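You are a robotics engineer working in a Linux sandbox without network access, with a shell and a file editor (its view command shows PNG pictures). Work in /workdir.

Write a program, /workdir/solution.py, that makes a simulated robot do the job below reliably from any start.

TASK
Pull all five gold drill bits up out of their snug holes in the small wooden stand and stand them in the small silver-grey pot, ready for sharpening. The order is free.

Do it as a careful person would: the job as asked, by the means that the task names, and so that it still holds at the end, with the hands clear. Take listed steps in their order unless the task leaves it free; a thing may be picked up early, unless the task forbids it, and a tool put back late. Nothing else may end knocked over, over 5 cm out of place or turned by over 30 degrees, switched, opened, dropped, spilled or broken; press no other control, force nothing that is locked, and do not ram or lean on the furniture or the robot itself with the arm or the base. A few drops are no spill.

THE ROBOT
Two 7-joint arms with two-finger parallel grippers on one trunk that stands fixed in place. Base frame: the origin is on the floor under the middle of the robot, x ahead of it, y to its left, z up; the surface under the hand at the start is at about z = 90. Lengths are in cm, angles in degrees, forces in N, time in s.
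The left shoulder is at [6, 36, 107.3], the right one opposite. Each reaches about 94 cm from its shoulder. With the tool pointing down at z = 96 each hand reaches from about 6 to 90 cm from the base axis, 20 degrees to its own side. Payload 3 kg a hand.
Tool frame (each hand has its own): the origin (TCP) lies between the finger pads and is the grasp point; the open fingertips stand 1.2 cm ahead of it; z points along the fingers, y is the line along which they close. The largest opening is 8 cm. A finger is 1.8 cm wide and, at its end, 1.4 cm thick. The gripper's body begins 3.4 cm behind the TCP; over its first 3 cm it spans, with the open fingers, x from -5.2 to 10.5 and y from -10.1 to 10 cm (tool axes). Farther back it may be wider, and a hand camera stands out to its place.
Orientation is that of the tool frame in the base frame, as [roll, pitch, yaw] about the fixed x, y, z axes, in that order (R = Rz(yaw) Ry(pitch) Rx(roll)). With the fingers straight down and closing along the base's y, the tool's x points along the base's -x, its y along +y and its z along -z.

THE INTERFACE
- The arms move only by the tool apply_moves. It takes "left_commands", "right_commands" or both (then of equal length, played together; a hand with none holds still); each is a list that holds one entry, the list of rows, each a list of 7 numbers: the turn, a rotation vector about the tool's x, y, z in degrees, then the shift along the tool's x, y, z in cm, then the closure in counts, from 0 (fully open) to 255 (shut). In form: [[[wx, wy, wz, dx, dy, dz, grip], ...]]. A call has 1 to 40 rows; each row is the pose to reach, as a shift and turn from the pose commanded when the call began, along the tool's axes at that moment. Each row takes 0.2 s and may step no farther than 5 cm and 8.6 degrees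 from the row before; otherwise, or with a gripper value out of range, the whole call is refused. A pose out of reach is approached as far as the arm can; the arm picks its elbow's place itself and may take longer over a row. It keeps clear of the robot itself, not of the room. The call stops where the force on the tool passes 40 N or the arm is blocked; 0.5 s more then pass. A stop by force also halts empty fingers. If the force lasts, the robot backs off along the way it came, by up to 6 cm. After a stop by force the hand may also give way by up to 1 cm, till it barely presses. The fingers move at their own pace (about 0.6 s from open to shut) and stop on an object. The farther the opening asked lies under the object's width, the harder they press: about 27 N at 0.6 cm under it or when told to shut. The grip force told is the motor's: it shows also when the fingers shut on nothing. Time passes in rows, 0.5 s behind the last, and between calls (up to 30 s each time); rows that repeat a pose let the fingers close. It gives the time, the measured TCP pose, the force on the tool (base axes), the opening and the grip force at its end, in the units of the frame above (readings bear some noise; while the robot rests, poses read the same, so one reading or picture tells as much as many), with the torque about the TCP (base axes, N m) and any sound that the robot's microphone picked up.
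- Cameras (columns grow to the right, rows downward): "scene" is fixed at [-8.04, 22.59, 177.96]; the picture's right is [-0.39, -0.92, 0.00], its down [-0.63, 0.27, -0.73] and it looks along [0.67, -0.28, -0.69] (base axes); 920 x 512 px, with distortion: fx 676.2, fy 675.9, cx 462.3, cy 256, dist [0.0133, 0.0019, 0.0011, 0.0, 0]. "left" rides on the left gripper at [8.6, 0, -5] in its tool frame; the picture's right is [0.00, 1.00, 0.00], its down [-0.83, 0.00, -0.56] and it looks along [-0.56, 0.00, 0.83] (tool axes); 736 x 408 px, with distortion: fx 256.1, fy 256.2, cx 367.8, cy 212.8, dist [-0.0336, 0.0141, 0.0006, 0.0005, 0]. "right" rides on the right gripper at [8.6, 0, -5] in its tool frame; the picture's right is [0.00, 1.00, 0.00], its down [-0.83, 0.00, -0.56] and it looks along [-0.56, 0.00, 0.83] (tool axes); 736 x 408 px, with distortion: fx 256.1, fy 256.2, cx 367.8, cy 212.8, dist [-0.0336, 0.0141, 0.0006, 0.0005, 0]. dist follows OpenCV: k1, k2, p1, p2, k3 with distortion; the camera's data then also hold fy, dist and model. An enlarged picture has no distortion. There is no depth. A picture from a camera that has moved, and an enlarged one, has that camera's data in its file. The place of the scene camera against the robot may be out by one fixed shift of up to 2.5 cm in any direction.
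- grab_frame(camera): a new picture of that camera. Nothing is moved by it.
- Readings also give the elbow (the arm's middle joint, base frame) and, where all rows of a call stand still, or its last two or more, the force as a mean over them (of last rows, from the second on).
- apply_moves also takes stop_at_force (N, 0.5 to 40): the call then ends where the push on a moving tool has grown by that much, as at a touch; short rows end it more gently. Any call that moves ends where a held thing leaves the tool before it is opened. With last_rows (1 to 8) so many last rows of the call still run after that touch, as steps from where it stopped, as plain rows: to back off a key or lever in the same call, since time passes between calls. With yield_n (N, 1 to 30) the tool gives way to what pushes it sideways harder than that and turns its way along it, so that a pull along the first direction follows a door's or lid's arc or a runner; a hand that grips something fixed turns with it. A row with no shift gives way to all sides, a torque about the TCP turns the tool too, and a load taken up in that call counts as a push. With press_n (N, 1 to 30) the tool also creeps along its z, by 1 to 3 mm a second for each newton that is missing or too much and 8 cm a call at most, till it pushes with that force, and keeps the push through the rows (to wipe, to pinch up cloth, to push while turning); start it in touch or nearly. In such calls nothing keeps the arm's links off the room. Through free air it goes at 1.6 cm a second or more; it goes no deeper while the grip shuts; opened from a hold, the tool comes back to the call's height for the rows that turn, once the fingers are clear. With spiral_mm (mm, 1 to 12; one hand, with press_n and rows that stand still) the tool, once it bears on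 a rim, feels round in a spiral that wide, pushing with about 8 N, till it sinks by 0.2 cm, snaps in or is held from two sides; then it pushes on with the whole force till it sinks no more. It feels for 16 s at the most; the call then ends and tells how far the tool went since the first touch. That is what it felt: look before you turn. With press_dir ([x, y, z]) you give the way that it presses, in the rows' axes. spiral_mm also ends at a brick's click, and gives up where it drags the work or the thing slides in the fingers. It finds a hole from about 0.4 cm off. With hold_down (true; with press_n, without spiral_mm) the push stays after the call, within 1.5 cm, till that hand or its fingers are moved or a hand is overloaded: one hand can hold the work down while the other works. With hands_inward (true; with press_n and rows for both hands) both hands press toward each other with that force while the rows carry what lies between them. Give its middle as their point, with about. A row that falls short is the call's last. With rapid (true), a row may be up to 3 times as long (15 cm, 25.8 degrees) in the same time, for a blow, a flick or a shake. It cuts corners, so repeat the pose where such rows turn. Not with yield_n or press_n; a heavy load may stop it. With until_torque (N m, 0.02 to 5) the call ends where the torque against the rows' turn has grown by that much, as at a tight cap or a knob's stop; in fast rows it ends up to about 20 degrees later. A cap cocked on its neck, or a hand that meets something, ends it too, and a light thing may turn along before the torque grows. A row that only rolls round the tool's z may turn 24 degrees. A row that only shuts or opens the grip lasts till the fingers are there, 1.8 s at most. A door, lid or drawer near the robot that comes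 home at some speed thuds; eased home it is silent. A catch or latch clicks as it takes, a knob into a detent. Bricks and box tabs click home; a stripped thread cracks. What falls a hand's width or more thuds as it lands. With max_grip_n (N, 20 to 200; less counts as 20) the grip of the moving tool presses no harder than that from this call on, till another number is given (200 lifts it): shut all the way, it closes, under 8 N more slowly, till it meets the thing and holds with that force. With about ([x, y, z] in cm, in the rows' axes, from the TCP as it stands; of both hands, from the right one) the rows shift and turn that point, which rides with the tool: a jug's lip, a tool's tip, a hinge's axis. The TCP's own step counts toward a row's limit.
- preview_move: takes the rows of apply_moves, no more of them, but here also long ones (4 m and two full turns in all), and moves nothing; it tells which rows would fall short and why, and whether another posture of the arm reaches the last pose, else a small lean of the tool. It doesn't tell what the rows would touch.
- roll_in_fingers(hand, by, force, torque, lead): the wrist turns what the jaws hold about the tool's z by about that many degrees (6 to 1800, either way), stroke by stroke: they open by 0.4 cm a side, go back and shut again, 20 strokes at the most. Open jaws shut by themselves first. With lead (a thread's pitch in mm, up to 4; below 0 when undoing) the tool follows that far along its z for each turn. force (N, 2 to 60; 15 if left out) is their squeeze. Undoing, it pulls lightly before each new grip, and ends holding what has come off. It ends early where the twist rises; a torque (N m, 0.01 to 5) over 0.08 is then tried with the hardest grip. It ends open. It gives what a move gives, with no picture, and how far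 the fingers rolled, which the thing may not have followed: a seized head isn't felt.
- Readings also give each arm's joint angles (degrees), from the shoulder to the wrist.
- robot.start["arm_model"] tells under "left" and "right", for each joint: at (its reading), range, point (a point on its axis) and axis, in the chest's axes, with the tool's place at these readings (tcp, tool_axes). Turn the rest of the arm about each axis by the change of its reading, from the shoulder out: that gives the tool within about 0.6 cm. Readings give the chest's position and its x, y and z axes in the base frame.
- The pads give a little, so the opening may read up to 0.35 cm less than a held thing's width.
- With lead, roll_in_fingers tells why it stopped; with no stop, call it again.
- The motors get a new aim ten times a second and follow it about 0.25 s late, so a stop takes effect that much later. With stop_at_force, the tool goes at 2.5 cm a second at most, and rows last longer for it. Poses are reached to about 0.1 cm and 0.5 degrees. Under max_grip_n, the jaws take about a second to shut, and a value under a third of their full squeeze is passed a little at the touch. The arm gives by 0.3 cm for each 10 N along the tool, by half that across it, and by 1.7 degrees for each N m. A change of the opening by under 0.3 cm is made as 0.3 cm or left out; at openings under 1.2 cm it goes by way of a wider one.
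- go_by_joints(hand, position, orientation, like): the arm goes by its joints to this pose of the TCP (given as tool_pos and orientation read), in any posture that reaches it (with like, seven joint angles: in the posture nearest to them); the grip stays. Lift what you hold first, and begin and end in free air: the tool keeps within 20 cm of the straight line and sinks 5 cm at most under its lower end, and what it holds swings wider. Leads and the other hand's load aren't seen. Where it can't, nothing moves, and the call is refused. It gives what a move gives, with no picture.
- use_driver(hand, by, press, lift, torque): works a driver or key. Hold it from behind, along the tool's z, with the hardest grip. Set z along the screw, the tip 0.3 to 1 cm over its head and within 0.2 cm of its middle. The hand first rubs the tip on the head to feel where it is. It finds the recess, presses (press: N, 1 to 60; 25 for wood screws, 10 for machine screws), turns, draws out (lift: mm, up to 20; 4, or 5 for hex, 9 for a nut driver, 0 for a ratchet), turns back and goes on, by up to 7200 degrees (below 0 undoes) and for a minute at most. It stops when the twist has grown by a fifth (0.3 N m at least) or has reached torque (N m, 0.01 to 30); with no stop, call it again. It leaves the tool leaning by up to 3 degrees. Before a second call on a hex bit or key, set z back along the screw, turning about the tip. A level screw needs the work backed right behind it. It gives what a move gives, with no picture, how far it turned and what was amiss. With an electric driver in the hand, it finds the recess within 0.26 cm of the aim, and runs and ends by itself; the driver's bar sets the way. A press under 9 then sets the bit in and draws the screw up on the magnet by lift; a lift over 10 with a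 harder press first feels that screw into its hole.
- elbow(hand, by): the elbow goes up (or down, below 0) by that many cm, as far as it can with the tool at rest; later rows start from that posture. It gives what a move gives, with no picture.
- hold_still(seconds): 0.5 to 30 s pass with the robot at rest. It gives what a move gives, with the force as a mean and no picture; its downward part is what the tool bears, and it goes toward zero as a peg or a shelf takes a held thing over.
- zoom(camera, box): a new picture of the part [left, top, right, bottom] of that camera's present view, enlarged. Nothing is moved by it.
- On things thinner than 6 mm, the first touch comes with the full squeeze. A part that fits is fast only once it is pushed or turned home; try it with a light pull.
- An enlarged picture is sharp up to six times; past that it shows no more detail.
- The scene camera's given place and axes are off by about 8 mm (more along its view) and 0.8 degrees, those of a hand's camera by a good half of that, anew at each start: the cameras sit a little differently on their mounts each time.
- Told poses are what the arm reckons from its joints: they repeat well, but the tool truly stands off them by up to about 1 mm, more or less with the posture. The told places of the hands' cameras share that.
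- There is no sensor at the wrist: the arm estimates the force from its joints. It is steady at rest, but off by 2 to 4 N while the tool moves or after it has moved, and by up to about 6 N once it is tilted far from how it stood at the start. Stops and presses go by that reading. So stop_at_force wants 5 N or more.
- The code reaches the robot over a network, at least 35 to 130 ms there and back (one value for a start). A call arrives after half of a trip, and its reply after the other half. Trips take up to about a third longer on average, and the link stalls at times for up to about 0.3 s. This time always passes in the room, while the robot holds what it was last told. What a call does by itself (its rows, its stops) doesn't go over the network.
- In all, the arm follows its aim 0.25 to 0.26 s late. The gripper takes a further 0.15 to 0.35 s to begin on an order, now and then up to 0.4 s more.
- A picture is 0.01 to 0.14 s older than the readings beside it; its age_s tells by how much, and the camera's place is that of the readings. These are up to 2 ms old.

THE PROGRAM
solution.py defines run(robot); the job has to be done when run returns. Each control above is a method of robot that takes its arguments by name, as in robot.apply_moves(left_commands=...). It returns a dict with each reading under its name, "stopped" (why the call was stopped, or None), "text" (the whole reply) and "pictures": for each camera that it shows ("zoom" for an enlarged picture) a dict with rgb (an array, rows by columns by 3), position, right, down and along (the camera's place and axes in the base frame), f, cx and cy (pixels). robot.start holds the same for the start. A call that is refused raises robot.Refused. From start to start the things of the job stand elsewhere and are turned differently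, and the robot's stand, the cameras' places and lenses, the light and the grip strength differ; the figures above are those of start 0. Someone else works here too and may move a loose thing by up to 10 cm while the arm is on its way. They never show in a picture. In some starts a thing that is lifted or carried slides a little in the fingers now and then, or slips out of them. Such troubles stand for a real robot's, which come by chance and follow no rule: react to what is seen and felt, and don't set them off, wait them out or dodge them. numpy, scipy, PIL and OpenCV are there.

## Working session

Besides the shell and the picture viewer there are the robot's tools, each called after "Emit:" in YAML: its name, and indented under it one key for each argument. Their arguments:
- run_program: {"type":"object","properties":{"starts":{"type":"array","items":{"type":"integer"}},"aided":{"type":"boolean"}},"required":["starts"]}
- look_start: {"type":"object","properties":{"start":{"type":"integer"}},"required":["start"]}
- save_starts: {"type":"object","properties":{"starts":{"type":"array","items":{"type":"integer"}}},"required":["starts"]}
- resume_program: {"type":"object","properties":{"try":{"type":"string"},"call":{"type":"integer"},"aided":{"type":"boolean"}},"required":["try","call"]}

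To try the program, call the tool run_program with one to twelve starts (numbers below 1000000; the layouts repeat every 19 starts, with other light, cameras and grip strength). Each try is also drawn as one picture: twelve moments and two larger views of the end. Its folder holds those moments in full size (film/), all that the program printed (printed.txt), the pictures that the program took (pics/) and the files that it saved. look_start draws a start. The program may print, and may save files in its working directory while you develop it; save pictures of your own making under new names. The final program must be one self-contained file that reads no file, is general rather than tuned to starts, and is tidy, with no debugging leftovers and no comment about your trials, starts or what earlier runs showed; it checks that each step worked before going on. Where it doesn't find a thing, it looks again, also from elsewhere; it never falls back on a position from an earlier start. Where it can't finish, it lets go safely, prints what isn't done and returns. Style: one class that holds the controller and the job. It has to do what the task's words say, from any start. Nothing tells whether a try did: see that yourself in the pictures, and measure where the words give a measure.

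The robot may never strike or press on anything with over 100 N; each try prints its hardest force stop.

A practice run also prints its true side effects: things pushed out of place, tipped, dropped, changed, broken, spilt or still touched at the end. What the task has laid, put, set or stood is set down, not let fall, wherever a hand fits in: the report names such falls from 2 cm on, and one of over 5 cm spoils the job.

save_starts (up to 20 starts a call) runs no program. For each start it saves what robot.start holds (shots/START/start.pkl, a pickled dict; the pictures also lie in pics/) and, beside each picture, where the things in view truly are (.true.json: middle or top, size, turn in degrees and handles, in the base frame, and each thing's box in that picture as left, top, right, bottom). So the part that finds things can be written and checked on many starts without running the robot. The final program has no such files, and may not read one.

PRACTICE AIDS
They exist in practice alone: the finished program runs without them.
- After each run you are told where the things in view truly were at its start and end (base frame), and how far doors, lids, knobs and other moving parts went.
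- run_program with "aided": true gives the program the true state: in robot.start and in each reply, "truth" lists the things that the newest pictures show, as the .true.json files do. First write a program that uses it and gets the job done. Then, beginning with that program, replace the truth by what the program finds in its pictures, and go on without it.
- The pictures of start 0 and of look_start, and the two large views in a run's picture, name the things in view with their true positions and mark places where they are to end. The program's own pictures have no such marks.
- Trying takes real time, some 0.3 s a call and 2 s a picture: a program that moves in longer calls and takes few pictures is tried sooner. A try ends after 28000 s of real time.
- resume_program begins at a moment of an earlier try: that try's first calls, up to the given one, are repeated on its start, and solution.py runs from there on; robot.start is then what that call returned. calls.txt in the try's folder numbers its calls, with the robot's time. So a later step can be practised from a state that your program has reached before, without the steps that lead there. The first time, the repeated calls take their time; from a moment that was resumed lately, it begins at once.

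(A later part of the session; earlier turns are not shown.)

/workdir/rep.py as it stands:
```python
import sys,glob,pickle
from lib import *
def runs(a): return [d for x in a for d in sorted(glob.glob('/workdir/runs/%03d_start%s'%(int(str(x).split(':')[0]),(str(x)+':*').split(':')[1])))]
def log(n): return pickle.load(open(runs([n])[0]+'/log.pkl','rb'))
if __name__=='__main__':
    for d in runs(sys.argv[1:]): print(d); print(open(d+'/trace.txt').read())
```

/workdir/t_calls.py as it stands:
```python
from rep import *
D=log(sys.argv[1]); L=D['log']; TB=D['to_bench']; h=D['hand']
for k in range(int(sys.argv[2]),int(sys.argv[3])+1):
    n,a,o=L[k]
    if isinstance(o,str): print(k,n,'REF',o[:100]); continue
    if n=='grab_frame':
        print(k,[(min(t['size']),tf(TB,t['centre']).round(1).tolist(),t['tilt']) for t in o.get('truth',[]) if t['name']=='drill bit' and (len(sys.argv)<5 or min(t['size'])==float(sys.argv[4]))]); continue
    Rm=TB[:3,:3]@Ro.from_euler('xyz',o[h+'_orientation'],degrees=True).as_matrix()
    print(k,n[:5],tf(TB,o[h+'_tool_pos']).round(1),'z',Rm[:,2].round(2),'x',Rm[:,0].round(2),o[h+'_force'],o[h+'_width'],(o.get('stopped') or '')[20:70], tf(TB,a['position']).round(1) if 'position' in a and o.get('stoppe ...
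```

Emit:
run_program:
  starts: [200,201,202,203,204,205,206,207,208,209,210,211]

```text
start 200: the program ran to its end; ended at 328 s after 196 calls; force stops 0; side effects: none; picture: runs/034_start200/film.png
truly, at the start (base frame, cm): drill bit middle [75.6, 65.8, 97.5], turned -45.0 degrees; brush pot middle [52.2, 25.7, 94.3], turned 132.0 degrees; drill bit middle [73.5, 67.9, 97.1], turned -45.0 degrees; drill bit middle [71.4, 70.0, 96.7], turned -45.0 degrees; drill bit middle [69.3, 72.2, 96.3], turned -45.0 degrees; drill bit middle [67.1, 74.3, 95.9], turned -45.0 degrees; sisal buffing wheel middle [43.1, 55.9, 106.0], turned to 0.0 degrees (shut 0.0, open 360.0); chuck guard middle [68.8, 26.5, 127.3], turned to 0.0 degrees (shut 0.0, open 100.0); door knob middle [30.4, 44.6, 92.4], turned -45.0 degrees; drill press chuck middle [70.7, 28.3, 125.9], turned to 0.0 degrees (shut 0.0, open 360.0); drill press quill middle [70.7, 28.3, 136.0], slid to -0.0 (shut -0.1, open 6.2); plain steel plate middle [40.3, 37.5, 90.5], turned -48.0 degrees; buffing machine switch middle [22.2, 64.6, 95.2], turned to -0.0 degrees (shut 0.0, open 50.0); drilled steel plate middle [75.7, 0.7, 90.5], turned -48.0 degrees
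truly, at the end (base frame, cm): drill bit middle [50.6, 25.2, 96.9], turned -126.0 degrees; brush pot middle [52.0, 25.9, 94.3], turned 128.0 degrees; drill bit middle [53.3, 25.3, 96.7], turned -64.0 degrees; drill bit middle [51.7, 27.5, 96.3], turned -68.0 degrees; drill bit middle [50.8, 26.2, 95.7], turned -32.0 degrees; drill bit middle [52.7, 26.5, 95.2], turned -123.0 degrees; chuck guard middle [68.8, 26.5, 127.3], turned to 0.0 degrees (shut 0.0, open 100.0); drill press quill middle [70.7, 28.3, 136.0], slid to -0.0 (shut -0.1, open 6.2); drill press chuck middle [70.7, 28.3, 125.9], turned to 0.0 degrees (shut 0.0, open 360.0); sisal buffing wheel middle [43.1, 55.9, 106.0], turned to 0.0 degrees (shut 0.0, open 360.0); drilled steel plate middle [75.7, 0.7, 90.5], turned -48.0 degrees; plain steel plate middle [40.3, 37.5, 90.5], turned -48.0 degrees
truly, parts that move: sisal buffing wheel turns from 0 (shut) to 360 (open) degrees: 0 at the start, 0 to 0 on the way, 0 at the end; chuck guard turns from 0 (shut) to 100 (open) degrees: 0 at the start, 0 to 0 on the way, 0 at the end; drill press chuck turns from 0 (shut) to 360 (open) degrees: 0 at the start, 0 to 0 on the way, 0 at the end; drill press quill slides from -1 (shut) to 62 (open) mm: -0 at the start, -0 to -0 on the way, -0 at the end; buffing machine switch turns from 0 (shut) to 50 (open) degrees: -0 at the start, -0 to -0 on the way, -0 at the end; cotton buffing wheel turns from 0 (shut) to 360 (open) degrees: 0 at the start, 0 to 0 on the way, 0 at the end
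Done: all five bits stand in the pot.
t=327 cpu=64 calls=197

start 201: the program ran to its end; ended at 270 s after 152 calls; force stops 0; side effects: none; picture: runs/034_start201/film.png
truly, at the start (base frame, cm): drill bit middle [75.0, 18.0, 97.5], turned -90.0 degrees; brush pot middle [27.8, 13.5, 94.3], turned -89.0 degrees; drill bit middle [75.0, 21.0, 97.1], turned -90.0 degrees; drill bit middle [75.0, 24.0, 96.7], turned -90.0 degrees; drill bit middle [75.0, 27.0, 96.3], turned -90.0 degrees; drill bit middle [75.0, 30.0, 95.9], turned -90.0 degrees; sisal buffing wheel middle [45.0, 34.0, 106.0], turned to 0.0 degrees (shut 0.0, open 360.0); spray can middle [83.0, -37.0, 100.0], turned -90.0 degrees; oil bottle middle [75.0, -27.0, 98.5], turned -90.0 degrees; tapper slider middle [42.0, -48.0, 115.6], slid to 0.04 (shut 0.0, open 4.1); tapper crank middle [43.0, -52.5, 120.0], turned to 0.0 degrees (shut 0.0, open 360.0); buffing machine switch middle [36.4, 55.0, 95.2], turned to -0.0 degrees (shut 0.0, open 50.0); door knob middle [28.0, 35.0, 92.4], turned -90.0 degrees; cotton buffing wheel middle [45.0, 76.0, 106.0], turned to 0.0 degrees (shut 0.0, open 360.0); plain steel plate middle [30.0, 23.0, 90.5], turned -93.0 degrees; drill press chuck middle [45.0, -5.0, 125.9], turned to 0.0 degrees (shut 0.0, open 360.0)
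truly, at the end (base frame, cm): drill bit middle [28.0, 15.2, 97.1], turned -177.0 degrees; brush pot middle [27.8, 13.5, 94.3], turned -89.0 degrees; drill bit middle [26.1, 14.0, 96.7], turned 154.0 degrees; drill bit middle [29.2, 14.3, 96.3], turned -102.0 degrees; drill bit middle [27.2, 12.2, 95.9], turned -172.0 degrees; drill bit middle [29.0, 12.5, 95.5], turned -88.0 degrees; spray can middle [83.0, -37.0, 100.0], turned -90.0 degrees; oil bottle middle [75.0, -27.0, 98.5], turned -90.0 degrees; sisal buffing wheel middle [45.0, 34.0, 106.0], turned to 0.0 degrees (shut 0.0, open 360.0); drill press speed dial middle [50.0, 2.5, 143.0], turned to 0.0 degrees (shut 0.0, open 120.0); drill press chuck middle [45.0, -5.0, 125.9], turned to 0.0 degrees (shut 0.0, open 360.0); chuck guard middle [42.4, -4.9, 127.3], turned to 0.0 degrees (shut 0.0, open 100.0); tapper slider middle [42.0, -48.0, 115.6], slid to 0.04 (shut 0.0, open 4.1); tapper crank middle [43.0, -52.5, 120.0], turned to 0.0 degrees (shut 0.0, open 360.0); drill press switch middle [37.4, -5.0, 144.2], turned to -0.0 degrees (shut 0.0, open 50.0); plain steel plate middle [30.0, 23.0, 90.5], turned -93.0 degrees
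truly, parts that move: sisal buffing wheel turns from 0 (shut) to 360 (open) degrees: 0 at the start, 0 to 0 on the way, 0 at the end; tapper slider slides from 0 (shut) to 41 (open) mm: 0.4 at the start, 0.4 to 0.4 on the way, 0.4 at the end; tapper crank turns from 0 (shut) to 360 (open) degrees: 0 at the start, 0 to 0 on the way, 0 at the end; buffing machine switch turns from 0 (shut) to 50 (open) degrees: -0 at the start, -0 to -0 on the way, -0 at the end; cotton buffing wheel turns from 0 (shut) to 360 (open) degrees: 0 at the start, 0 to 0 on the way, 0 at the end; drill press chuck turns from 0 (shut) to 360 (open) degrees: 0 at the start, 0 to 0 on the way, 0 at the end; drill press speed dial turns from 0 (shut) to 120 (open) degrees: 0 at the start, 0 to 0 on the way, 0 at the end; chuck guard turns from 0 (shut) to 100 (open) degrees: 0 at the start, 0 to 0 on the way, 0 at the end
Done: all five bits stand in the pot.
t=270 cpu=44 calls=153

start 202: the program ran to its end; ended at 299 s after 163 calls; force stops 0; side effects: none; picture: runs/034_start202/film.png
truly, at the start (base frame, cm): drill bit middle [-2.0, -105.0, 97.5], turned -180.0 degrees; brush pot middle [21.6, -80.5, 94.3], turned -165.0 degrees; drill bit middle [1.0, -105.0, 97.1], turned -180.0 degrees; drill bit middle [4.0, -105.0, 96.7], turned -180.0 degrees; drill bit middle [7.0, -105.0, 96.3], turned -180.0 degrees; drill bit middle [10.0, -105.0, 95.9], turned -180.0 degrees; sisal buffing wheel middle [14.0, -75.0, 106.0], turned to 0.0 degrees (shut 0.0, open 360.0); chuck guard middle [-24.9, -72.4, 127.3], turned to 0.0 degrees (shut 0.0, open 100.0); door knob middle [15.0, -58.0, 92.4], turned 180.0 degrees; plain steel plate middle [3.0, -60.0, 90.5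], turned 177.0 degrees; buffing machine switch middle [35.0, -66.4, 95.2], turned to -0.0 degrees (shut 0.0, open 50.0)
truly, at the end (base frame, cm): drill bit middle [20.0, -80.2, 97.2], turned 99.0 degrees; brush pot middle [21.6, -80.5, 94.3], turned -165.0 degrees; drill bit middle [23.1, -81.2, 96.5], turned 94.0 degrees; drill bit middle [20.8, -81.8, 96.1], turned 118.0 degrees; drill bit middle [20.9, -81.0, 95.5], turned -130.0 degrees; drill bit middle [20.8, -80.1, 95.2], turned 95.0 degrees; sisal buffing wheel middle [14.0, -75.0, 106.0], turned to 0.0 degrees (shut 0.0, open 360.0); cotton buffing wheel middle [56.0, -75.0, 106.0], turned to 0.0 degrees (shut 0.0, open 360.0); buffing machine switch middle [35.0, -66.4, 95.2], turned to -0.0 degrees (shut 0.0, open 50.0); compound box middle [37.0, -100.0, 92.0], turned -172.0 degrees
truly, parts that move: sisal buffing wheel turns from 0 (shut) to 360 (open) degrees: 0 at the start, 0 to 0 on the way, 0 at the end; chuck guard turns from 0 (shut) to 100 (open) degrees: 0 at the start, 0 to 0 on the way, 0 at the end; buffing machine switch turns from 0 (shut) to 50 (open) degrees: -0 at the start, -0 to -0 on the way, -0 at the end; cotton buffing wheel turns from 0 (shut) to 360 (open) degrees: 0 at the start, 0 to 0 on the way, 0 at the end; drill press chuck turns from 0 (shut) to 360 (open) degrees: 0 at the start, 0 to 0 on the way, 0 at the end; drill press speed dial turns from 0 (shut) to 120 (open) degrees: 0 at the start, 0 to 0 on the way, 0 at the end; drill press quill slides from -1 (shut) to 62 (open) mm: -0 at the start, -0 to -0 on the way, -0 at the end
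Trouble: a bit slipped out of the fingers
Done: all five bits stand in the pot.
t=299 cpu=79 calls=164

start 203: the program ran to its end; ended at 322 s after 162 calls; force stops 0; side effects: none; picture: runs/034_start203/film.png
truly, at the start (base frame, cm): drill bit middle [75.6, 58.7, 97.5], turned -45.0 degrees; brush pot middle [42.3, 43.8, 94.3], turned -82.0 degrees; drill bit middle [73.5, 60.8, 97.1], turned -45.0 degrees; drill bit middle [71.4, 63.0, 96.7], turned -45.0 degrees; drill bit middle [69.3, 65.1, 96.3], turned -45.0 degrees; drill bit middle [67.1, 67.2, 95.9], turned -45.0 degrees; sisal buffing wheel middle [43.1, 48.8, 106.0], turned to 0.0 degrees (shut 0.0, open 360.0); chuck guard middle [68.8, 19.4, 127.3], turned to 0.0 degrees (shut 0.0, open 100.0); drill press chuck middle [70.7, 21.2, 125.9], turned to 0.0 degrees (shut 0.0, open 360.0); drill press switch middle [65.3, 15.8, 144.2], turned to -0.0 degrees (shut 0.0, open 50.0); drill press quill middle [70.7, 21.2, 136.0], slid to -0.0 (shut -0.1, open 6.2); buffing machine switch middle [22.2, 57.5, 95.2], turned to -0.0 degrees (shut 0.0, open 50.0); door knob middle [30.4, 37.5, 92.4], turned -45.0 degrees; drilled steel plate middle [75.7, -6.3, 90.5], turned -48.0 degrees; plain steel plate middle [40.3, 30.4, 90.5], turned -48.0 degrees; cotton buffing wheel middle [13.4, 78.5, 106.0], turned to 0.0 degrees (shut 0.0, open 360.0)
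truly, at the end (base frame, cm): drill bit middle [44.2, 44.5, 97.1], turned 22.0 degrees; brush pot middle [42.6, 43.5, 94.3], turned -76.0 degrees; drill bit middle [41.3, 42.0, 96.7], turned 132.0 degrees; drill bit middle [44.1, 43.6, 96.2], turned 114.0 degrees; drill bit middle [41.9, 42.6, 95.6], turned 162.0 degrees; drill bit middle [43.5, 42.2, 95.5], turned 92.0 degrees; drill press chuck middle [70.7, 21.2, 125.9], turned to 0.0 degrees (shut 0.0, open 360.0); drill press quill middle [70.7, 21.2, 136.0], slid to -0.0 (shut -0.1, open 6.2); chuck guard middle [68.8, 19.4, 127.3], turned to 0.0 degrees (shut 0.0, open 100.0); sisal buffing wheel middle [43.1, 48.8, 106.0], turned to 0.0 degrees (shut 0.0, open 360.0); drill press switch middle [65.3, 15.8, 144.2], turned to -0.0 degrees (shut 0.0, open 50.0); drill press feed lever middle [77.9, 13.8, 148.7], turned to -0.0 degrees (shut 0.0, open 80.0); drilled steel plate middle [75.7, -6.3, 90.5], turned -48.0 degrees; plain steel plate middle [40.3, 30.4, 90.5], turned -48.0 degrees
truly, parts that move: sisal buffing wheel turns from 0 (shut) to 360 (open) degrees: 0 at the start, 0 to 0 on the way, 0 at the end; chuck guard turns from 0 (shut) to 100 (open) degrees: 0 at the start, 0 to 0 on the way, 0 at the end; drill press chuck turns from 0 (shut) to 360 (open) degrees: 0 at the start, 0 to 0 on the way, 0 at the end; drill press switch turns from 0 (shut) to 50 (open) degrees: -0 at the start, -0 to -0 on the way, -0 at the end; drill press quill slides from -1 (shut) to 62 (open) mm: -0 at the start, -0 to -0 on the way, -0 at the end; buffing machine switch turns from 0 (shut) to 50 (open) degrees: -0 at the start, -0 to -0 on the way, -0 at the end; cotton buffing wheel turns from 0 (shut) to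 360 (open) degrees: 0 at the start, 0 to 0 on the way, 0 at the end; drill press feed lever turns from 0 (shut) to 80 (open) degrees: -0 at the start, -0 to -0 on the way, -0 at the end
Done: all five bits stand in the pot.
t=322 cpu=92 calls=163

start 204: the program ran to its end; ended at 199 s after 117 calls; force stops 0; side effects: none; picture: runs/034_start204/film.png
truly, at the start (base frame, cm): drill bit middle [75.0, -22.0, 97.5], turned -90.0 degrees; brush pot middle [50.8, 1.6, 94.3], turned -51.0 degrees; drill bit middle [75.0, -19.0, 97.1], turned -90.0 degrees; drill bit middle [75.0, -16.0, 96.7], turned -90.0 degrees; drill bit middle [75.0, -13.0, 96.3], turned -90.0 degrees; drill bit middle [75.0, -10.0, 95.9], turned -90.0 degrees; drill press chuck middle [45.0, -45.0, 125.9], turned to 0.0 degrees (shut 0.0, open 360.0); chuck guard middle [42.4, -44.9, 127.3], turned to 0.0 degrees (shut 0.0, open 100.0); sisal buffing wheel middle [45.0, -6.0, 106.0], turned to 0.0 degrees (shut 0.0, open 360.0); cotton buffing wheel middle [45.0, 36.0, 106.0], turned to 0.0 degrees (shut 0.0, open 360.0); plain steel plate middle [30.0, -17.0, 90.5], turned -94.0 degrees; buffing machine switch middle [36.4, 15.0, 95.2], turned to -0.0 degrees (shut 0.0, open 50.0); door knob middle [28.0, -5.0, 92.4], turned -90.0 degrees; compound box middle [70.0, 17.0, 92.0], turned -82.0 degrees
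truly, at the end (base frame, cm): drill bit middle [75.0, -22.0, 97.5], turned -90.0 degrees; brush pot middle [50.8, 1.6, 94.3], turned -51.0 degrees; drill bit middle [75.0, -19.0, 97.1], turned -90.0 degrees; drill bit middle [75.0, -16.0, 96.7], turned -90.0 degrees; drill bit middle [75.0, -13.0, 96.3], turned -90.0 degrees; drill bit middle [75.0, -10.0, 95.9], turned -90.0 degrees; sisal buffing wheel middle [45.0, -6.0, 106.0], turned to 0.0 degrees (shut 0.0, open 360.0); cotton buffing wheel middle [45.0, 36.0, 106.0], turned to 0.0 degrees (shut 0.0, open 360.0); buffing machine switch middle [36.4, 15.0, 95.2], turned to -0.0 degrees (shut 0.0, open 50.0); compound box middle [70.0, 17.0, 92.0], turned -82.0 degrees; door knob middle [28.0, -5.0, 92.4], turned -90.0 degrees
truly, parts that move: drill press chuck turns from 0 (shut) to 360 (open) degrees: 0 at the start, 0 to 0 on the way, 0 at the end; chuck guard turns from 0 (shut) to 100 (open) degrees: 0 at the start, 0 to 0 on the way, 0 at the end; sisal buffing wheel turns from 0 (shut) to 360 (open) degrees: 0 at the start, 0 to 0 on the way, 0 at the end; cotton buffing wheel turns from 0 (shut) to 360 (open) degrees: 0 at the start, 0 to 0 on the way, 0 at the end; buffing machine switch turns from 0 (shut) to 50 (open) degrees: -0 at the start, -0 to -0 on the way, -0 at the end
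Trouble: the stand could not be measured
Trouble: the stand could not be measured
Trouble: the stand could not be measured
Trouble: the stand could not be measured
Not done: the stand with the bits was not found, and nothing was moved.
t=199 cpu=54 calls=118

start 205: the program ran to its end; ended at 397 s after 214 calls; force stops 0; side effects: none; picture: runs/034_start205/film.png
truly, at the start (base frame, cm): drill bit middle [54.4, 79.9, 97.5], turned -45.0 degrees; brush pot middle [17.5, 69.4, 94.3], turned 105.0 degrees; drill bit middle [52.3, 82.0, 97.1], turned -45.0 degrees; drill bit middle [50.2, 84.1, 96.7], turned -45.0 degrees; drill bit middle [48.1, 86.3, 96.3], turned -45.0 degrees; drill bit middle [46.0, 88.4, 95.9], turned -45.0 degrees; chuck guard middle [47.6, 40.6, 127.3], turned to 0.0 degrees (shut 0.0, open 100.0); drill press chuck middle [49.5, 42.4, 125.9], turned to 0.0 degrees (shut 0.0, open 360.0); drill press quill middle [49.5, 42.4, 136.0], slid to -0.0 (shut -0.1, open 6.2); plain steel plate middle [19.1, 51.6, 90.5], turned -48.0 degrees; tapper slider middle [77.8, 9.9, 115.6], slid to 0.04 (shut 0.0, open 4.1); sisal buffing wheel middle [21.9, 70.0, 106.0], turned to 0.0 degrees (shut 0.0, open 360.0); drilled steel plate middle [54.4, 14.8, 90.5], turned -48.0 degrees; tapper crank middle [81.7, 7.4, 120.0], turned to 0.0 degrees (shut 0.0, open 360.0)
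truly, at the end (base frame, cm): drill bit middle [16.6, 68.1, 96.9], turned 164.0 degrees; brush pot middle [17.4, 69.4, 94.3], turned 105.0 degrees; drill bit middle [15.9, 69.2, 96.5], turned -46.0 degrees; drill bit middle [16.5, 70.4, 96.1], turned 5.0 degrees; drill bit middle [17.3, 70.7, 95.6], turned -69.0 degrees; drill bit middle [18.5, 70.0, 95.3], turned -1.0 degrees; sisal buffing wheel middle [21.9, 70.0, 106.0], turned to 0.0 degrees (shut 0.0, open 360.0); chuck guard middle [47.6, 40.6, 127.3], turned to 0.0 degrees (shut 0.0, open 100.0); buffing machine switch middle [1.0, 78.7, 95.2], turned to -0.0 degrees (shut 0.0, open 50.0); drill press chuck middle [49.5, 42.4, 125.9], turned to 0.0 degrees (shut 0.0, open 360.0); tapper slider middle [77.8, 9.9, 115.6], slid to 0.04 (shut 0.0, open 4.1); drilled steel plate middle [54.4, 14.8, 90.5], turned -48.0 degrees; tapper crank middle [81.7, 7.4, 120.0], turned to 0.0 degrees (shut 0.0, open 360.0); door knob middle [9.2, 58.7, 92.4], turned -45.0 degrees
truly, parts that move: chuck guard turns from 0 (shut) to 100 (open) degrees: 0 at the start, 0 to 0 on the way, 0 at the end; drill press chuck turns from 0 (shut) to 360 (open) degrees: 0 at the start, 0 to 0 on the way, 0 at the end; drill press quill slides from -1 (shut) to 62 (open) mm: -0 at the start, -0 to -0 on the way, -0 at the end; tapper slider slides from 0 (shut) to 41 (open) mm: 0.4 at the start, 0.4 to 0.4 on the way, 0.4 at the end; sisal buffing wheel turns from 0 (shut) to 360 (open) degrees: 0 at the start, 0 to 0 on the way, 0 at the end; tapper crank turns from 0 (shut) to 360 (open) degrees: 0 at the start, 0 to 0 on the way, 0 at the end; cotton buffing wheel turns from 0 (shut) to 360 (open) degrees: 0 at the start, 0 to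 0 on the way, 0 at the end; buffing machine switch turns from 0 (shut) to 50 (open) degrees: -0 at the start, -0 to -0 on the way, -0 at the end
Trouble: a bit slipped out of the fingers
Trouble: a bit slipped out of the fingers
Done: all five bits stand in the pot.
t=397 cpu=90 calls=215

start 206: the program ran to its end; ended at 268 s after 142 calls; force stops 0; side effects: none; picture: runs/034_start206/film.png
truly, at the start (base frame, cm): drill bit middle [75.0, 8.0, 97.5], turned -90.0 degrees; brush pot middle [43.9, 3.1, 94.3], turned -145.0 degrees; drill bit middle [75.0, 11.0, 97.1], turned -90.0 degrees; drill bit middle [75.0, 14.0, 96.7], turned -90.0 degrees; drill bit middle [75.0, 17.0, 96.3], turned -90.0 degrees; drill bit middle [75.0, 20.0, 95.9], turned -90.0 degrees; chuck guard middle [42.4, -14.9, 127.3], turned to 0.0 degrees (shut 0.0, open 100.0); drill press chuck middle [45.0, -15.0, 125.9], turned to 0.0 degrees (shut 0.0, open 360.0); sisal buffing wheel middle [45.0, 24.0, 106.0], turned to 0.0 degrees (shut 0.0, open 360.0); buffing machine switch middle [36.4, 45.0, 95.2], turned to -0.0 degrees (shut 0.0, open 50.0); compound box middle [70.0, 47.0, 92.0], turned -82.0 degrees; cotton buffing wheel middle [45.0, 66.0, 106.0], turned to 0.0 degrees (shut 0.0, open 360.0); door knob middle [28.0, 25.0, 92.4], turned -90.0 degrees; plain steel plate middle [30.0, 13.0, 90.5], turned -94.0 degrees
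truly, at the end (base frame, cm): drill bit middle [42.9, 2.1, 97.1], turned -136.0 degrees; brush pot middle [43.9, 3.1, 94.3], turned -145.0 degrees; drill bit middle [43.5, 4.5, 96.7], turned -100.0 degrees; drill bit middle [45.1, 2.0, 96.3], turned -78.0 degrees; drill bit middle [42.4, 3.2, 95.9], turned -68.0 degrees; drill bit middle [45.3, 3.9, 95.5], turned -111.0 degrees; sisal buffing wheel middle [45.0, 24.0, 106.0], turned to 0.0 degrees (shut 0.0, open 360.0); tapper crank middle [43.0, -62.5, 120.0], turned to 0.0 degrees (shut 0.0, open 360.0); tapper slider middle [42.0, -58.0, 115.6], slid to 0.04 (shut 0.0, open 4.1); tapper spindle middle [43.0, -58.0, 115.1], slid to 0.0 (shut 0.0, open 1.2); drill press chuck middle [45.0, -15.0, 125.9], turned to 0.0 degrees (shut 0.0, open 360.0); chuck guard middle [42.4, -14.9, 127.3], turned to 0.0 degrees (shut 0.0, open 100.0); plain steel plate middle [30.0, 13.0, 90.5], turned -94.0 degrees; door knob middle [28.0, 25.0, 92.4], turned -90.0 degrees
truly, parts that move: chuck guard turns from 0 (shut) to 100 (open) degrees: 0 at the start, 0 to 0 on the way, 0 at the end; drill press chuck turns from 0 (shut) to 360 (open) degrees: 0 at the start, 0 to 0 on the way, 0 at the end; sisal buffing wheel turns from 0 (shut) to 360 (open) degrees: 0 at the start, 0 to 0 on the way, 0 at the end; buffing machine switch turns from 0 (shut) to 50 (open) degrees: -0 at the start, -0 to -0 on the way, -0 at the end; cotton buffing wheel turns from 0 (shut) to 360 (open) degrees: 0 at the start, 0 to 0 on the way, 0 at the end; tapper slider slides from 0 (shut) to 41 (open) mm: 0.4 at the start, 0.4 to 0.4 on the way, 0.4 at the end; tapper crank turns from 0 (shut) to 360 (open) degrees: 0 at the start, 0 to 0 on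 the way, 0 at the end; tapper spindle slides from 0 (shut) to 12 (open) mm: 0 at the start, 0 to 0 on the way, 0 at the end
Done: all five bits stand in the pot.
t=268 cpu=41 calls=143

start 207: the program ran to its end; ended at 234 s after 129 calls; force stops 0; side effects: none; picture: runs/034_start207/film.png
truly, at the start (base frame, cm): drill bit middle [58.7, -82.7, 97.5], turned -135.0 degrees; brush pot middle [42.2, -72.3, 94.3], turned -118.0 degrees; drill bit middle [60.8, -80.6, 97.1], turned -135.0 degrees; drill bit middle [63.0, -78.5, 96.7], turned -135.0 degrees; drill bit middle [65.1, -76.4, 96.3], turned -135.0 degrees; drill bit middle [67.2, -74.2, 95.9], turned -135.0 degrees; sisal buffing wheel middle [48.8, -50.2, 106.0], turned to 0.0 degrees (shut 0.0, open 360.0); cotton buffing wheel middle [78.5, -20.5, 106.0], turned to 0.0 degrees (shut 0.0, open 360.0); chuck guard middle [19.4, -75.9, 127.3], turned to 0.0 degrees (shut 0.0, open 100.0); drill press speed dial middle [30.0, -76.0, 143.0], turned to 0.0 degrees (shut 0.0, open 120.0); drill press chuck middle [21.2, -77.8, 125.9], turned to 0.0 degrees (shut 0.0, open 360.0); drill press quill middle [21.2, -77.8, 136.0], slid to -0.0 (shut -0.1, open 6.2); drill press switch middle [15.8, -72.4, 144.2], turned to -0.0 degrees (shut 0.0, open 50.0); door knob middle [37.5, -37.5, 92.4], turned -135.0 degrees; hex bar middle [73.5, -2.8, 90.9], turned -137.0 degrees; plain steel plate middle [30.4, -47.4, 90.5], turned -138.0 degrees
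truly, at the end (base frame, cm): drill bit middle [41.0, -73.3, 97.1], turned -140.0 degrees; brush pot middle [42.2, -72.3, 94.3], turned -118.0 degrees; drill bit middle [41.0, -71.4, 96.7], turned 169.0 degrees; drill bit middle [42.5, -73.9, 96.3], turned -125.0 degrees; drill bit middle [42.9, -71.0, 95.9], turned -112.0 degrees; drill bit middle [43.5, -72.4, 95.5], turned -113.0 degrees; sisal buffing wheel middle [48.8, -50.2, 106.0], turned to 0.0 degrees (shut 0.0, open 360.0); cotton buffing wheel middle [78.5, -20.5, 106.0], turned to 0.0 degrees (shut 0.0, open 360.0); tape roll middle [77.5, -72.6, 154.2], turned -134.0 degrees; fluid bottle middle [67.2, -78.9, 161.0], turned -138.0 degrees; drill press quill middle [21.2, -77.8, 136.0], slid to -0.0 (shut -0.1, open 6.2); drill press chuck middle [21.2, -77.8, 125.9], turned to 0.0 degrees (shut 0.0, open 360.0); chuck guard middle [19.4, -75.9, 127.3], turned to 0.0 degrees (shut 0.0, open 100.0); hex bar middle [73.5, -2.8, 90.9], turned -137.0 degrees; buffing machine switch middle [57.5, -29.2, 95.2], turned to -0.0 degrees (shut 0.0, open 50.0); tape roll middle [87.4, -62.5, 154.2], turned -135.0 degrees
truly, parts that move: sisal buffing wheel turns from 0 (shut) to 360 (open) degrees: 0 at the start, 0 to 0 on the way, 0 at the end; cotton buffing wheel turns from 0 (shut) to 360 (open) degrees: 0 at the start, 0 to 0 on the way, 0 at the end; chuck guard turns from 0 (shut) to 100 (open) degrees: 0 at the start, 0 to 0 on the way, 0 at the end; drill press speed dial turns from 0 (shut) to 120 (open) degrees: 0 at the start, 0 to 0 on the way, 0 at the end; drill press chuck turns from 0 (shut) to 360 (open) degrees: 0 at the start, 0 to 0 on the way, 0 at the end; drill press quill slides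 from -1 (shut) to 62 (open) mm: -0 at the start, -0 to -0 on the way, -0 at the end; drill press switch turns from 0 (shut) to 50 (open) degrees: -0 at the start, -0 to -0 on the way, -0 at the end; buffing machine switch turns from 0 (shut) to 50 (open) degrees: -0 at the start, -0 to -0 on the way, -0 at the end
Done: all five bits stand in the pot.
t=234 cpu=37 calls=130

start 208: the program ran to its end; ended at 270 s after 156 calls; force stops 0; side effects: none; picture: runs/034_start208/film.png
truly, at the start (base frame, cm): drill bit middle [80.0, 23.0, 97.5], turned -90.0 degrees; brush pot middle [60.1, 40.9, 94.3], turned 96.0 degrees; drill bit middle [80.0, 26.0, 97.1], turned -90.0 degrees; drill bit middle [80.0, 29.0, 96.7], turned -90.0 degrees; drill bit middle [80.0, 32.0, 96.3], turned -90.0 degrees; drill bit middle [80.0, 35.0, 95.9], turned -90.0 degrees; chuck guard middle [47.4, 0.1, 127.3], turned to 0.0 degrees (shut 0.0, open 100.0); drill press chuck middle [50.0, 0.0, 125.9], turned to 0.0 degrees (shut 0.0, open 360.0); drill press quill middle [50.0, 0.0, 136.0], slid to -0.0 (shut -0.1, open 6.2); sisal buffing wheel middle [50.0, 39.0, 106.0], turned to 0.0 degrees (shut 0.0, open 360.0); drilled steel plate middle [34.0, -23.0, 90.5], turned -93.0 degrees; door knob middle [33.0, 40.0, 92.4], turned -90.0 degrees; buffing machine switch middle [41.4, 60.0, 95.2], turned to -0.0 degrees (shut 0.0, open 50.0); plain steel plate middle [35.0, 28.0, 90.5], turned -93.0 degrees; tapper slider middle [47.0, -43.0, 115.6], slid to 0.04 (shut 0.0, open 4.1)
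truly, at the end (base frame, cm): drill bit middle [61.7, 40.0, 97.0], turned 145.0 degrees; brush pot middle [60.1, 40.9, 94.3], turned 96.0 degrees; drill bit middle [60.0, 41.3, 96.7], turned -158.0 degrees; drill bit middle [60.9, 42.3, 96.1], turned -4.0 degrees; drill bit middle [61.0, 40.7, 95.6], turned -136.0 degrees; drill bit middle [61.9, 41.4, 95.5], turned -118.0 degrees; sisal buffing wheel middle [50.0, 39.0, 106.0], turned to 0.0 degrees (shut 0.0, open 360.0); chuck guard middle [47.4, 0.1, 127.3], turned to 0.0 degrees (shut 0.0, open 100.0); drill press quill middle [50.0, 0.0, 136.0], slid to -0.0 (shut -0.1, open 6.2); drill press chuck middle [50.0, 0.0, 125.9], turned to 0.0 degrees (shut 0.0, open 360.0); compound box middle [75.0, 62.0, 92.0], turned -82.0 degrees; cotton buffing wheel middle [50.0, 81.0, 106.0], turned to 0.0 degrees (shut 0.0, open 360.0); tapper slider middle [47.0, -43.0, 115.6], slid to 0.04 (shut 0.0, open 4.1); tapper crank middle [48.0, -47.5, 120.0], turned to 0.0 degrees (shut 0.0, open 360.0); door knob middle [33.0, 40.0, 92.4], turned -90.0 degrees
truly, parts that move: chuck guard turns from 0 (shut) to 100 (open) degrees: 0 at the start, 0 to 0 on the way, 0 at the end; drill press chuck turns from 0 (shut) to 360 (open) degrees: 0 at the start, 0 to 0 on the way, 0 at the end; drill press quill slides from -1 (shut) to 62 (open) mm: -0 at the start, -0 to -0 on the way, -0 at the end; sisal buffing wheel turns from 0 (shut) to 360 (open) degrees: 0 at the start, 0 to 0 on the way, 0 at the end; buffing machine switch turns from 0 (shut) to 50 (open) degrees: -0 at the start, -0 to -0 on the way, -0 at the end; tapper slider slides from 0 (shut) to 41 (open) mm: 0.4 at the start, 0.4 to 0.4 on the way, 0.4 at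 the end; tapper crank turns from 0 (shut) to 360 (open) degrees: 0 at the start, 0 to 0 on the way, 0 at the end; cotton buffing wheel turns from 0 (shut) to 360 (open) degrees: 0 at the start, 0 to 0 on the way, 0 at the end
Done: all five bits stand in the pot.
t=270 cpu=55 calls=157

start 209: the program ran to its end; ended at 240 s after 131 calls; force stops 0; side effects: none; picture: runs/034_start209/film.png
truly, at the start (base frame, cm): drill bit middle [75.0, 18.0, 97.5], turned -90.0 degrees; brush pot middle [60.5, 29.8, 94.3], turned 162.0 degrees; drill bit middle [75.0, 21.0, 97.1], turned -90.0 degrees; drill bit middle [75.0, 24.0, 96.7], turned -90.0 degrees; drill bit middle [75.0, 27.0, 96.3], turned -90.0 degrees; drill bit middle [75.0, 30.0, 95.9], turned -90.0 degrees; sisal buffing wheel middle [45.0, 34.0, 106.0], turned to 0.0 degrees (shut 0.0, open 360.0); aluminum strip middle [67.8, -70.6, 90.1], turned -10.0 degrees; second strip end middle [66.5, -78.0, 90.1], turned to 0.0 degrees (shut 0.0, open 130.0); buffing machine switch middle [36.4, 55.0, 95.2], turned to -0.0 degrees (shut 0.0, open 50.0); door knob middle [28.0, 35.0, 92.4], turned -90.0 degrees; spray can middle [83.0, -37.0, 100.0], turned -90.0 degrees; plain steel plate middle [30.0, 23.0, 90.5], turned -93.0 degrees; cotton buffing wheel middle [45.0, 76.0, 106.0], turned to 0.0 degrees (shut 0.0, open 360.0); oil bottle middle [75.0, -27.0, 98.5], turned -90.0 degrees
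truly, at the end (base frame, cm): drill bit middle [60.9, 28.3, 97.1], turned -57.0 degrees; brush pot middle [60.5, 29.8, 94.3], turned 162.0 degrees; drill bit middle [60.1, 31.2, 96.7], turned -149.0 degrees; drill bit middle [59.0, 29.3, 96.3], turned 10.0 degrees; drill bit middle [61.5, 31.0, 95.9], turned -65.0 degrees; drill bit middle [61.9, 29.2, 95.5], turned -65.0 degrees; sisal buffing wheel middle [45.0, 34.0, 106.0], turned to 0.0 degrees (shut 0.0, open 360.0); aluminum strip middle [67.8, -70.6, 90.1], turned -10.0 degrees; second strip end middle [66.5, -78.0, 90.1], turned to 0.0 degrees (shut 0.0, open 130.0); compound box middle [70.0, 57.0, 92.0], turned -82.0 degrees; spray can middle [83.0, -37.0, 100.0], turned -90.0 degrees; cotton buffing wheel middle [45.0, 76.0, 106.0], turned to 0.0 degrees (shut 0.0, open 360.0); tape roll middle [81.1, 38.5, 154.2], turned -89.0 degrees; oil bottle middle [75.0, -27.0, 98.5], turned -90.0 degrees
truly, parts that move: sisal buffing wheel turns from 0 (shut) to 360 (open) degrees: 0 at the start, 0 to 0 on the way, 0 at the end; second strip end turns from 0 (shut) to 130 (open) degrees: 0 at the start, 0 to 0 on the way, 0 at the end; buffing machine switch turns from 0 (shut) to 50 (open) degrees: -0 at the start, -0 to -0 on the way, -0 at the end; cotton buffing wheel turns from 0 (shut) to 360 (open) degrees: 0 at the start, 0 to 0 on the way, 0 at the end; drill press chuck turns from 0 (shut) to 360 (open) degrees: 0 at the start, 0 to 0 on the way, 0 at the end; chuck guard turns from 0 (shut) to 100 (open) degrees: 0 at the start, 0 to 0 on the way, 0 at the end; drill press quill slides from -1 (shut) to 62 (open) mm: -0 at the start, -0 to -0 on the way, -0 at the end; tapper crank turns from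 0 (shut) to 360 (open) degrees: 0 at the start, 0 to 0 on the way, 0 at the end
Done: all five bits stand in the pot.
t=240 cpu=33 calls=132

start 210: the program ran to its end; ended at 258 s after 143 calls; force stops 0; side effects: none; picture: runs/034_start210/film.png
truly, at the start (base frame, cm): drill bit middle [75.0, 13.0, 97.5], turned -90.0 degrees; brush pot middle [65.8, 20.9, 94.3], turned -148.0 degrees; drill bit middle [75.0, 16.0, 97.1], turned -90.0 degrees; drill bit middle [75.0, 19.0, 96.7], turned -90.0 degrees; drill bit middle [75.0, 22.0, 96.3], turned -90.0 degrees; drill bit middle [75.0, 25.0, 95.9], turned -90.0 degrees; chuck guard middle [42.4, -9.9, 127.3], turned to 0.0 degrees (shut 0.0, open 100.0); drill press chuck middle [45.0, -10.0, 125.9], turned to 0.0 degrees (shut 0.0, open 360.0); sisal buffing wheel middle [45.0, 29.0, 106.0], turned to 0.0 degrees (shut 0.0, open 360.0); plain steel plate middle [30.0, 18.0, 90.5], turned -93.0 degrees; buffing machine switch middle [36.4, 50.0, 95.2], turned to -0.0 degrees (shut 0.0, open 50.0); drilled steel plate middle [29.0, -33.0, 90.5], turned -93.0 degrees; door knob middle [28.0, 30.0, 92.4], turned -90.0 degrees; cotton buffing wheel middle [45.0, 71.0, 106.0], turned to 0.0 degrees (shut 0.0, open 360.0)
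truly, at the end (base frame, cm): drill bit middle [65.0, 20.0, 97.1], turned 101.0 degrees; brush pot middle [65.8, 20.9, 94.3], turned -148.0 degrees; drill bit middle [66.5, 22.0, 96.7], turned -148.0 degrees; drill bit middle [64.8, 21.9, 96.3], turned -52.0 degrees; drill bit middle [66.0, 19.4, 95.9], turned -126.0 degrees; drill bit middle [67.5, 20.7, 95.5], turned -98.0 degrees; tapper crank middle [43.0, -57.5, 120.0], turned to 0.0 degrees (shut 0.0, open 360.0); tapper slider middle [42.0, -53.0, 115.6], slid to 0.04 (shut 0.0, open 4.1); tapper spindle middle [43.0, -53.0, 115.1], slid to 0.0 (shut 0.0, open 1.2); sisal buffing wheel middle [45.0, 29.0, 106.0], turned to 0.0 degrees (shut 0.0, open 360.0); drill press chuck middle [45.0, -10.0, 125.9], turned to 0.0 degrees (shut 0.0, open 360.0); drill press quill middle [45.0, -10.0, 136.0], slid to -0.0 (shut -0.1, open 6.2); chuck guard middle [42.4, -9.9, 127.3], turned to 0.0 degrees (shut 0.0, open 100.0)
truly, parts that move: chuck guard turns from 0 (shut) to 100 (open) degrees: 0 at the start, 0 to 0 on the way, 0 at the end; drill press chuck turns from 0 (shut) to 360 (open) degrees: 0 at the start, 0 to 0 on the way, 0 at the end; sisal buffing wheel turns from 0 (shut) to 360 (open) degrees: 0 at the start, 0 to 0 on the way, 0 at the end; buffing machine switch turns from 0 (shut) to 50 (open) degrees: -0 at the start, -0 to -0 on the way, -0 at the end; cotton buffing wheel turns from 0 (shut) to 360 (open) degrees: 0 at the start, 0 to 0 on the way, 0 at the end; tapper slider slides from 0 (shut) to 41 (open) mm: 0.4 at the start, 0.4 to 0.4 on the way, 0.4 at the end; tapper crank turns from 0 (shut) to 360 (open) degrees: 0 at the start, 0 to 0 on the way, 0 at the end; tapper spindle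 slides from 0 (shut) to 12 (open) mm: 0 at the start, 0 to 0 on the way, 0 at the end
Done: all five bits stand in the pot.
t=258 cpu=33 calls=144

start 211: the program ran to its end; ended at 706 s after 339 calls; force stops 0; side effects: none; picture: runs/034_start211/film.png
truly, at the start (base frame, cm): drill bit middle [80.0, 43.0, 97.5], turned -90.0 degrees; brush pot middle [64.9, 56.1, 94.3], turned -154.0 degrees; drill bit middle [80.0, 46.0, 97.1], turned -90.0 degrees; drill bit middle [80.0, 49.0, 96.7], turned -90.0 degrees; drill bit middle [80.0, 52.0, 96.3], turned -90.0 degrees; drill bit middle [80.0, 55.0, 95.9], turned -90.0 degrees; chuck guard middle [47.4, 20.1, 127.3], turned to 0.0 degrees (shut 0.0, open 100.0); drill press chuck middle [50.0, 20.0, 125.9], turned to 0.0 degrees (shut 0.0, open 360.0); sisal buffing wheel middle [50.0, 59.0, 106.0], turned to 0.0 degrees (shut 0.0, open 360.0); tapper slider middle [47.0, -23.0, 115.6], slid to 0.04 (shut 0.0, open 4.1); tapper crank middle [48.0, -27.5, 120.0], turned to 0.0 degrees (shut 0.0, open 360.0); drilled steel plate middle [34.0, -3.0, 90.5], turned -93.0 degrees; door knob middle [33.0, 60.0, 92.4], turned -90.0 degrees; plain steel plate middle [35.0, 48.0, 90.5], turned -94.0 degrees; buffing machine switch middle [41.4, 80.0, 95.2], turned to -0.0 degrees (shut 0.0, open 50.0)
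truly, at the end (base frame, cm): drill bit middle [66.2, 55.2, 97.1], turned -149.0 degrees; brush pot middle [64.9, 56.1, 94.3], turned -154.0 degrees; drill bit middle [65.1, 57.2, 96.7], turned -80.0 degrees; drill bit middle [63.3, 55.9, 96.3], turned -63.0 degrees; drill bit middle [64.4, 54.4, 95.9], turned -49.0 degrees; drill bit middle [66.2, 57.1, 95.5], turned -55.0 degrees; sisal buffing wheel middle [50.0, 59.0, 106.0], turned to 0.0 degrees (shut 0.0, open 360.0); tapper slider middle [47.0, -23.0, 115.6], slid to 0.04 (shut 0.0, open 4.1); tapper crank middle [48.0, -27.5, 120.0], turned to 0.0 degrees (shut 0.0, open 360.0); tapper spindle middle [48.0, -23.0, 115.1], slid to 0.0 (shut 0.0, open 1.2); drill press quill middle [50.0, 20.0, 136.0], slid to -0.0 (shut -0.1, open 6.2); chuck guard middle [47.4, 20.1, 127.3], turned to 0.0 degrees (shut 0.0, open 100.0); drill press chuck middle [50.0, 20.0, 125.9], turned to 0.0 degrees (shut 0.0, open 360.0); door knob middle [33.0, 60.0, 92.4], turned -90.0 degrees; compound box middle [75.0, 82.0, 92.0], turned -82.0 degrees; plain steel plate middle [35.0, 48.0, 90.5], turned -94.0 degrees
truly, parts that move: chuck guard turns from 0 (shut) to 100 (open) degrees: 0 at the start, 0 to 0 on the way, 0 at the end; drill press chuck turns from 0 (shut) to 360 (open) degrees: 0 at the start, 0 to 0 on the way, 0 at the end; sisal buffing wheel turns from 0 (shut) to 360 (open) degrees: 0 at the start, 0 to 0 on the way, 0 at the end; tapper slider slides from 0 (shut) to 41 (open) mm: 0.4 at the start, 0.4 to 0.4 on the way, 0.4 at the end; tapper crank turns from 0 (shut) to 360 (open) degrees: 0 at the start, 0 to 0 on the way, 0 at the end; buffing machine switch turns from 0 (shut) to 50 (open) degrees: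 -0 at the start, -0 to -0 on the way, -0 at the end; tapper spindle slides from 0 (shut) to 12 (open) mm: 0 at the start, 0 to 0 on the way, 0 at the end; drill press quill slides from -1 (shut) to 62 (open) mm: -0 at the start, -0 to -0 on the way, -0 at the end
Trouble: a bit slipped out of the fingers
Trouble: a bit slipped out of the fingers
Trouble: a bit slipped out of the fingers
Trouble: the hand found no room to take a bit to the pot
Trouble: a bit could not be stood in the pot
Trouble: a bit could not be stood in the pot
Trouble: the arm was stopped on its way: stopped (left hand): the arm was blocked; the commanded pose is now the measured one
Trouble: the arm was stopped on its way: stopped (left hand): the arm was blocked (upper arm on something outside); the commanded pose is now the measured one
Trouble: a bit slipped out of the fingers
Trouble: a bit could not be stood in the pot
Done: all five bits stand in the pot.
t=706 cpu=173 calls=340
```

```bash
cd /workdir && head -40 runs/034_start204/trace.txt | cut -c1-200; python t_calls.py 34:204 0 14 | cut -c1-160; grep -n grab runs/034_start204/calls.txt | head -12 | cut -c1-80
```

```text
0 0 spot 35.55
1 6 look 0.71 [-13.11  -1.17 125.22]
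4 10 spot 17.06
4 10 look 0.45 [ -5.34  -1.45 110.25]
7 15 stand [ 75.1  -15.92  -0.    -0.  ] [-0.16  0.06 -2.18 -0.01  0.    0.  ] [87. 86.]
7 15 look 0.37 [ -1.41   3.38 111.19]
9 18 stand [ 74.99 -16.07  -0.    -0.  ] [ 0.12  0.39 -2.17 -0.   -0.   -0.  ] [87. 87. 89.]
9 18 look 1.21 [ -4.39   8.93 114.88]
15 28 stand [ 74.95 -16.09   0.    -0.01] [ 0.18  0.54 -2.18  0.   -0.    0.01] [87. 90. 88. 87.]
15 28 look 0.62 [  2.77   6.23 112.95]
18 33 stand [ 74.99 -16.03  -0.    -0.  ] [ 0.05  0.29 -2.09 -0.    0.   -0.  ] [ 87.  87.  74.  65. 102.]
18 33 look 1.45 [ -2.48   0.61 113.68]
21 37 stand [ 75.   -16.03  -0.    -0.  ] [ 0.06  0.3  -2.08 -0.    0.   -0.  ] [88. 88. 68. 65. 98. 61.]
21 37 look 1.51 [ -6.72   2.86 111.14]
24 42 stand [ 75.   -16.03  -0.    -0.  ] [ 0.06  0.34 -2.09 -0.    0.   -0.  ] [89. 88. 74. 65. 98. 58. 63.]
24 42 look 1.84 [  0.14  -3.72 114.39]
27 47 stand [ 75.   -16.04  -0.    -0.  ] [ 0.07  0.28 -2.05 -0.   -0.   -0.  ] [ 86.  89.  76.  66. 101.  56.  59.  66.]
28 49 spot 36.37
29 53 look 0.38 [-13.61  -3.53 120.3 ]
31 55 spot 48.7
31 55 look 0.4 [ -5.63   2.8  112.77]
34 60 stand [ 75.07 -16.06  -0.    -0.  ] [ 0.01  0.2  -2.22 -0.01  0.    0.  ] [79. 89.]
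34 60 look 0.73 [  1.     3.34 114.04]
39 68 stand [ 75.01 -16.04  -0.     0.  ] [-0.02  0.57 -2.06  0.    0.   -0.  ] [76. 89. 75.]
39 68 look 0.32 [ -1.43   3.84 113.16]
42 74 stand [ 75.01 -16.04  -0.     0.  ] [-0.03  0.58 -2.07  0.    0.   -0.  ] [77. 89. 72. 84.]
42 74 look 1.29 [  3.57  -2.7  112.22]
47 82 stand [ 74.99 -16.04  -0.     0.  ] [-0.15  0.46 -2.07  0.    0.01 -0.  ] [75. 89. 64. 82. 73.]
47 82 look 0.81 [  3.12   5.26 111.52]
51 89 stand [ 74.97 -16.04  -0.    -0.  ] [-0.12  0.35 -2.1  -0.    0.    0.  ] [76. 90. 59. 84. 80. 68.]
51 89 look 1.4 [ -1.62   0.41 109.94]
54 94 stand [ 74.97 -16.04  -0.    -0.  ] [-0.1   0.32 -2.11 -0.    0.   -0.  ] [75. 84. 60. 84. 82. 71. 58.]
54 94 look 1.92 [-11.45  -0.15 112.46]
58 101 stand [ 74.98 -16.04  -0.    -0.  ] [-0.09  0.31 -2.09 -0.    0.    0.  ] [76. 84. 64. 88. 75. 71. 56. 71.]
59 103 spot 39.12
60 107 look 0.34 [-10.17   0.86 125.29]
63 110 spot 44.63
63 110 look 0.38 [ -1.49  -2.55 108.61]
66 114 stand [ 74.83 -16.13  -0.    -0.  ] [ 0.27  0.51 -2.11  0.   -0.   -0.  ] [75. 70.]
66 114 look 0.35 [ -2.41   6.91 112.84]
0 start [-32.9  -8.2 122.1] z [-0.  0. -1.] x [-1. -0.  0.] [0.0, 0.0, 0.0] 8.01  
1 apply [-32.9  -8.2 122.1] z [-0.  0. -1.] x [-1. -0.  0.] [0.1, 0.0, -0.1] 3.0  
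2 go_by [-22.6  -5.5 124. ] z [ 0.21 -0.1  -0.97] x [-0.63 -0.77 -0.06] [-1.5, -0.7, -0.5] 3.0  
3 go_by [-13.2  -1.5 125.2] z [ 0.41 -0.11 -0.91] x [ 0.15 -0.97  0.18] [-0.2, 0.7, 1.0] 3.0  
4 []
5 go_by [ -8.7  -1.1 118.1] z [ 0.31 -0.06 -0.95] x [ 0.61 -0.75  0.24] [-0.2, -0.6, 1.7] 3.0  
6 go_by [ -5.1  -0.9 110.2] z [ 0.22 -0.02 -0.98] x [ 0.91 -0.36  0.21] [0.1, 0.5, 1.0] 3.0  
7 []
8 go_by [ -1.3   3.5 111.2] z [ 0.27 -0.01 -0.96] x [0.84 0.49 0.23] [-0.5, -0.4, 0.7] 3.0  
9 []
10 go_by [ -2.9   6.3 115.9] z [ 0.24  0.1  -0.97] x [ 0.89 -0.41  0.18] [0.3, 0.1, 0.0] 3.0  
11 go_by [ -5.    9.4 120.9] z [ 0.21  0.23 -0.95] x [ 0.29 -0.94 -0.16] [-0.6, 0.7, -0.5] 3.0  
12 go_by [ -4.8   9.1 118.6] z [ 0.12  0.31 -0.94] x [-0.37 -0.87 -0.33] [1.3, -0.5, 1.5] 3.0  
13 go_by [ -4.6   9.  116.6] z [ 0.05  0.39 -0.92] x [-0.88 -0.42 -0.22] [0.5, -0.7, 0.5] 3.0  
14 go_by [ -4.4   8.9 114.9] z [-0.02  0.47 -0.88] x [-0.98  0.15  0.1 ] [0.1, 0.3, 0.6] 3.0  
4:4 10.3 s grab_frame
7:7 14.8 s grab_frame
9:9 17.9 s grab_frame
15:15 28.2 s grab_frame
18:18 32.7 s grab_frame
21:21 37.0 s grab_frame
24:24 41.9 s grab_frame
27:27 46.7 s grab_frame
31:31 55.3 s grab_frame
34:34 60.0 s grab_frame
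39:39 68.6 s grab_frame
42:42 73.7 s grab_frame
```

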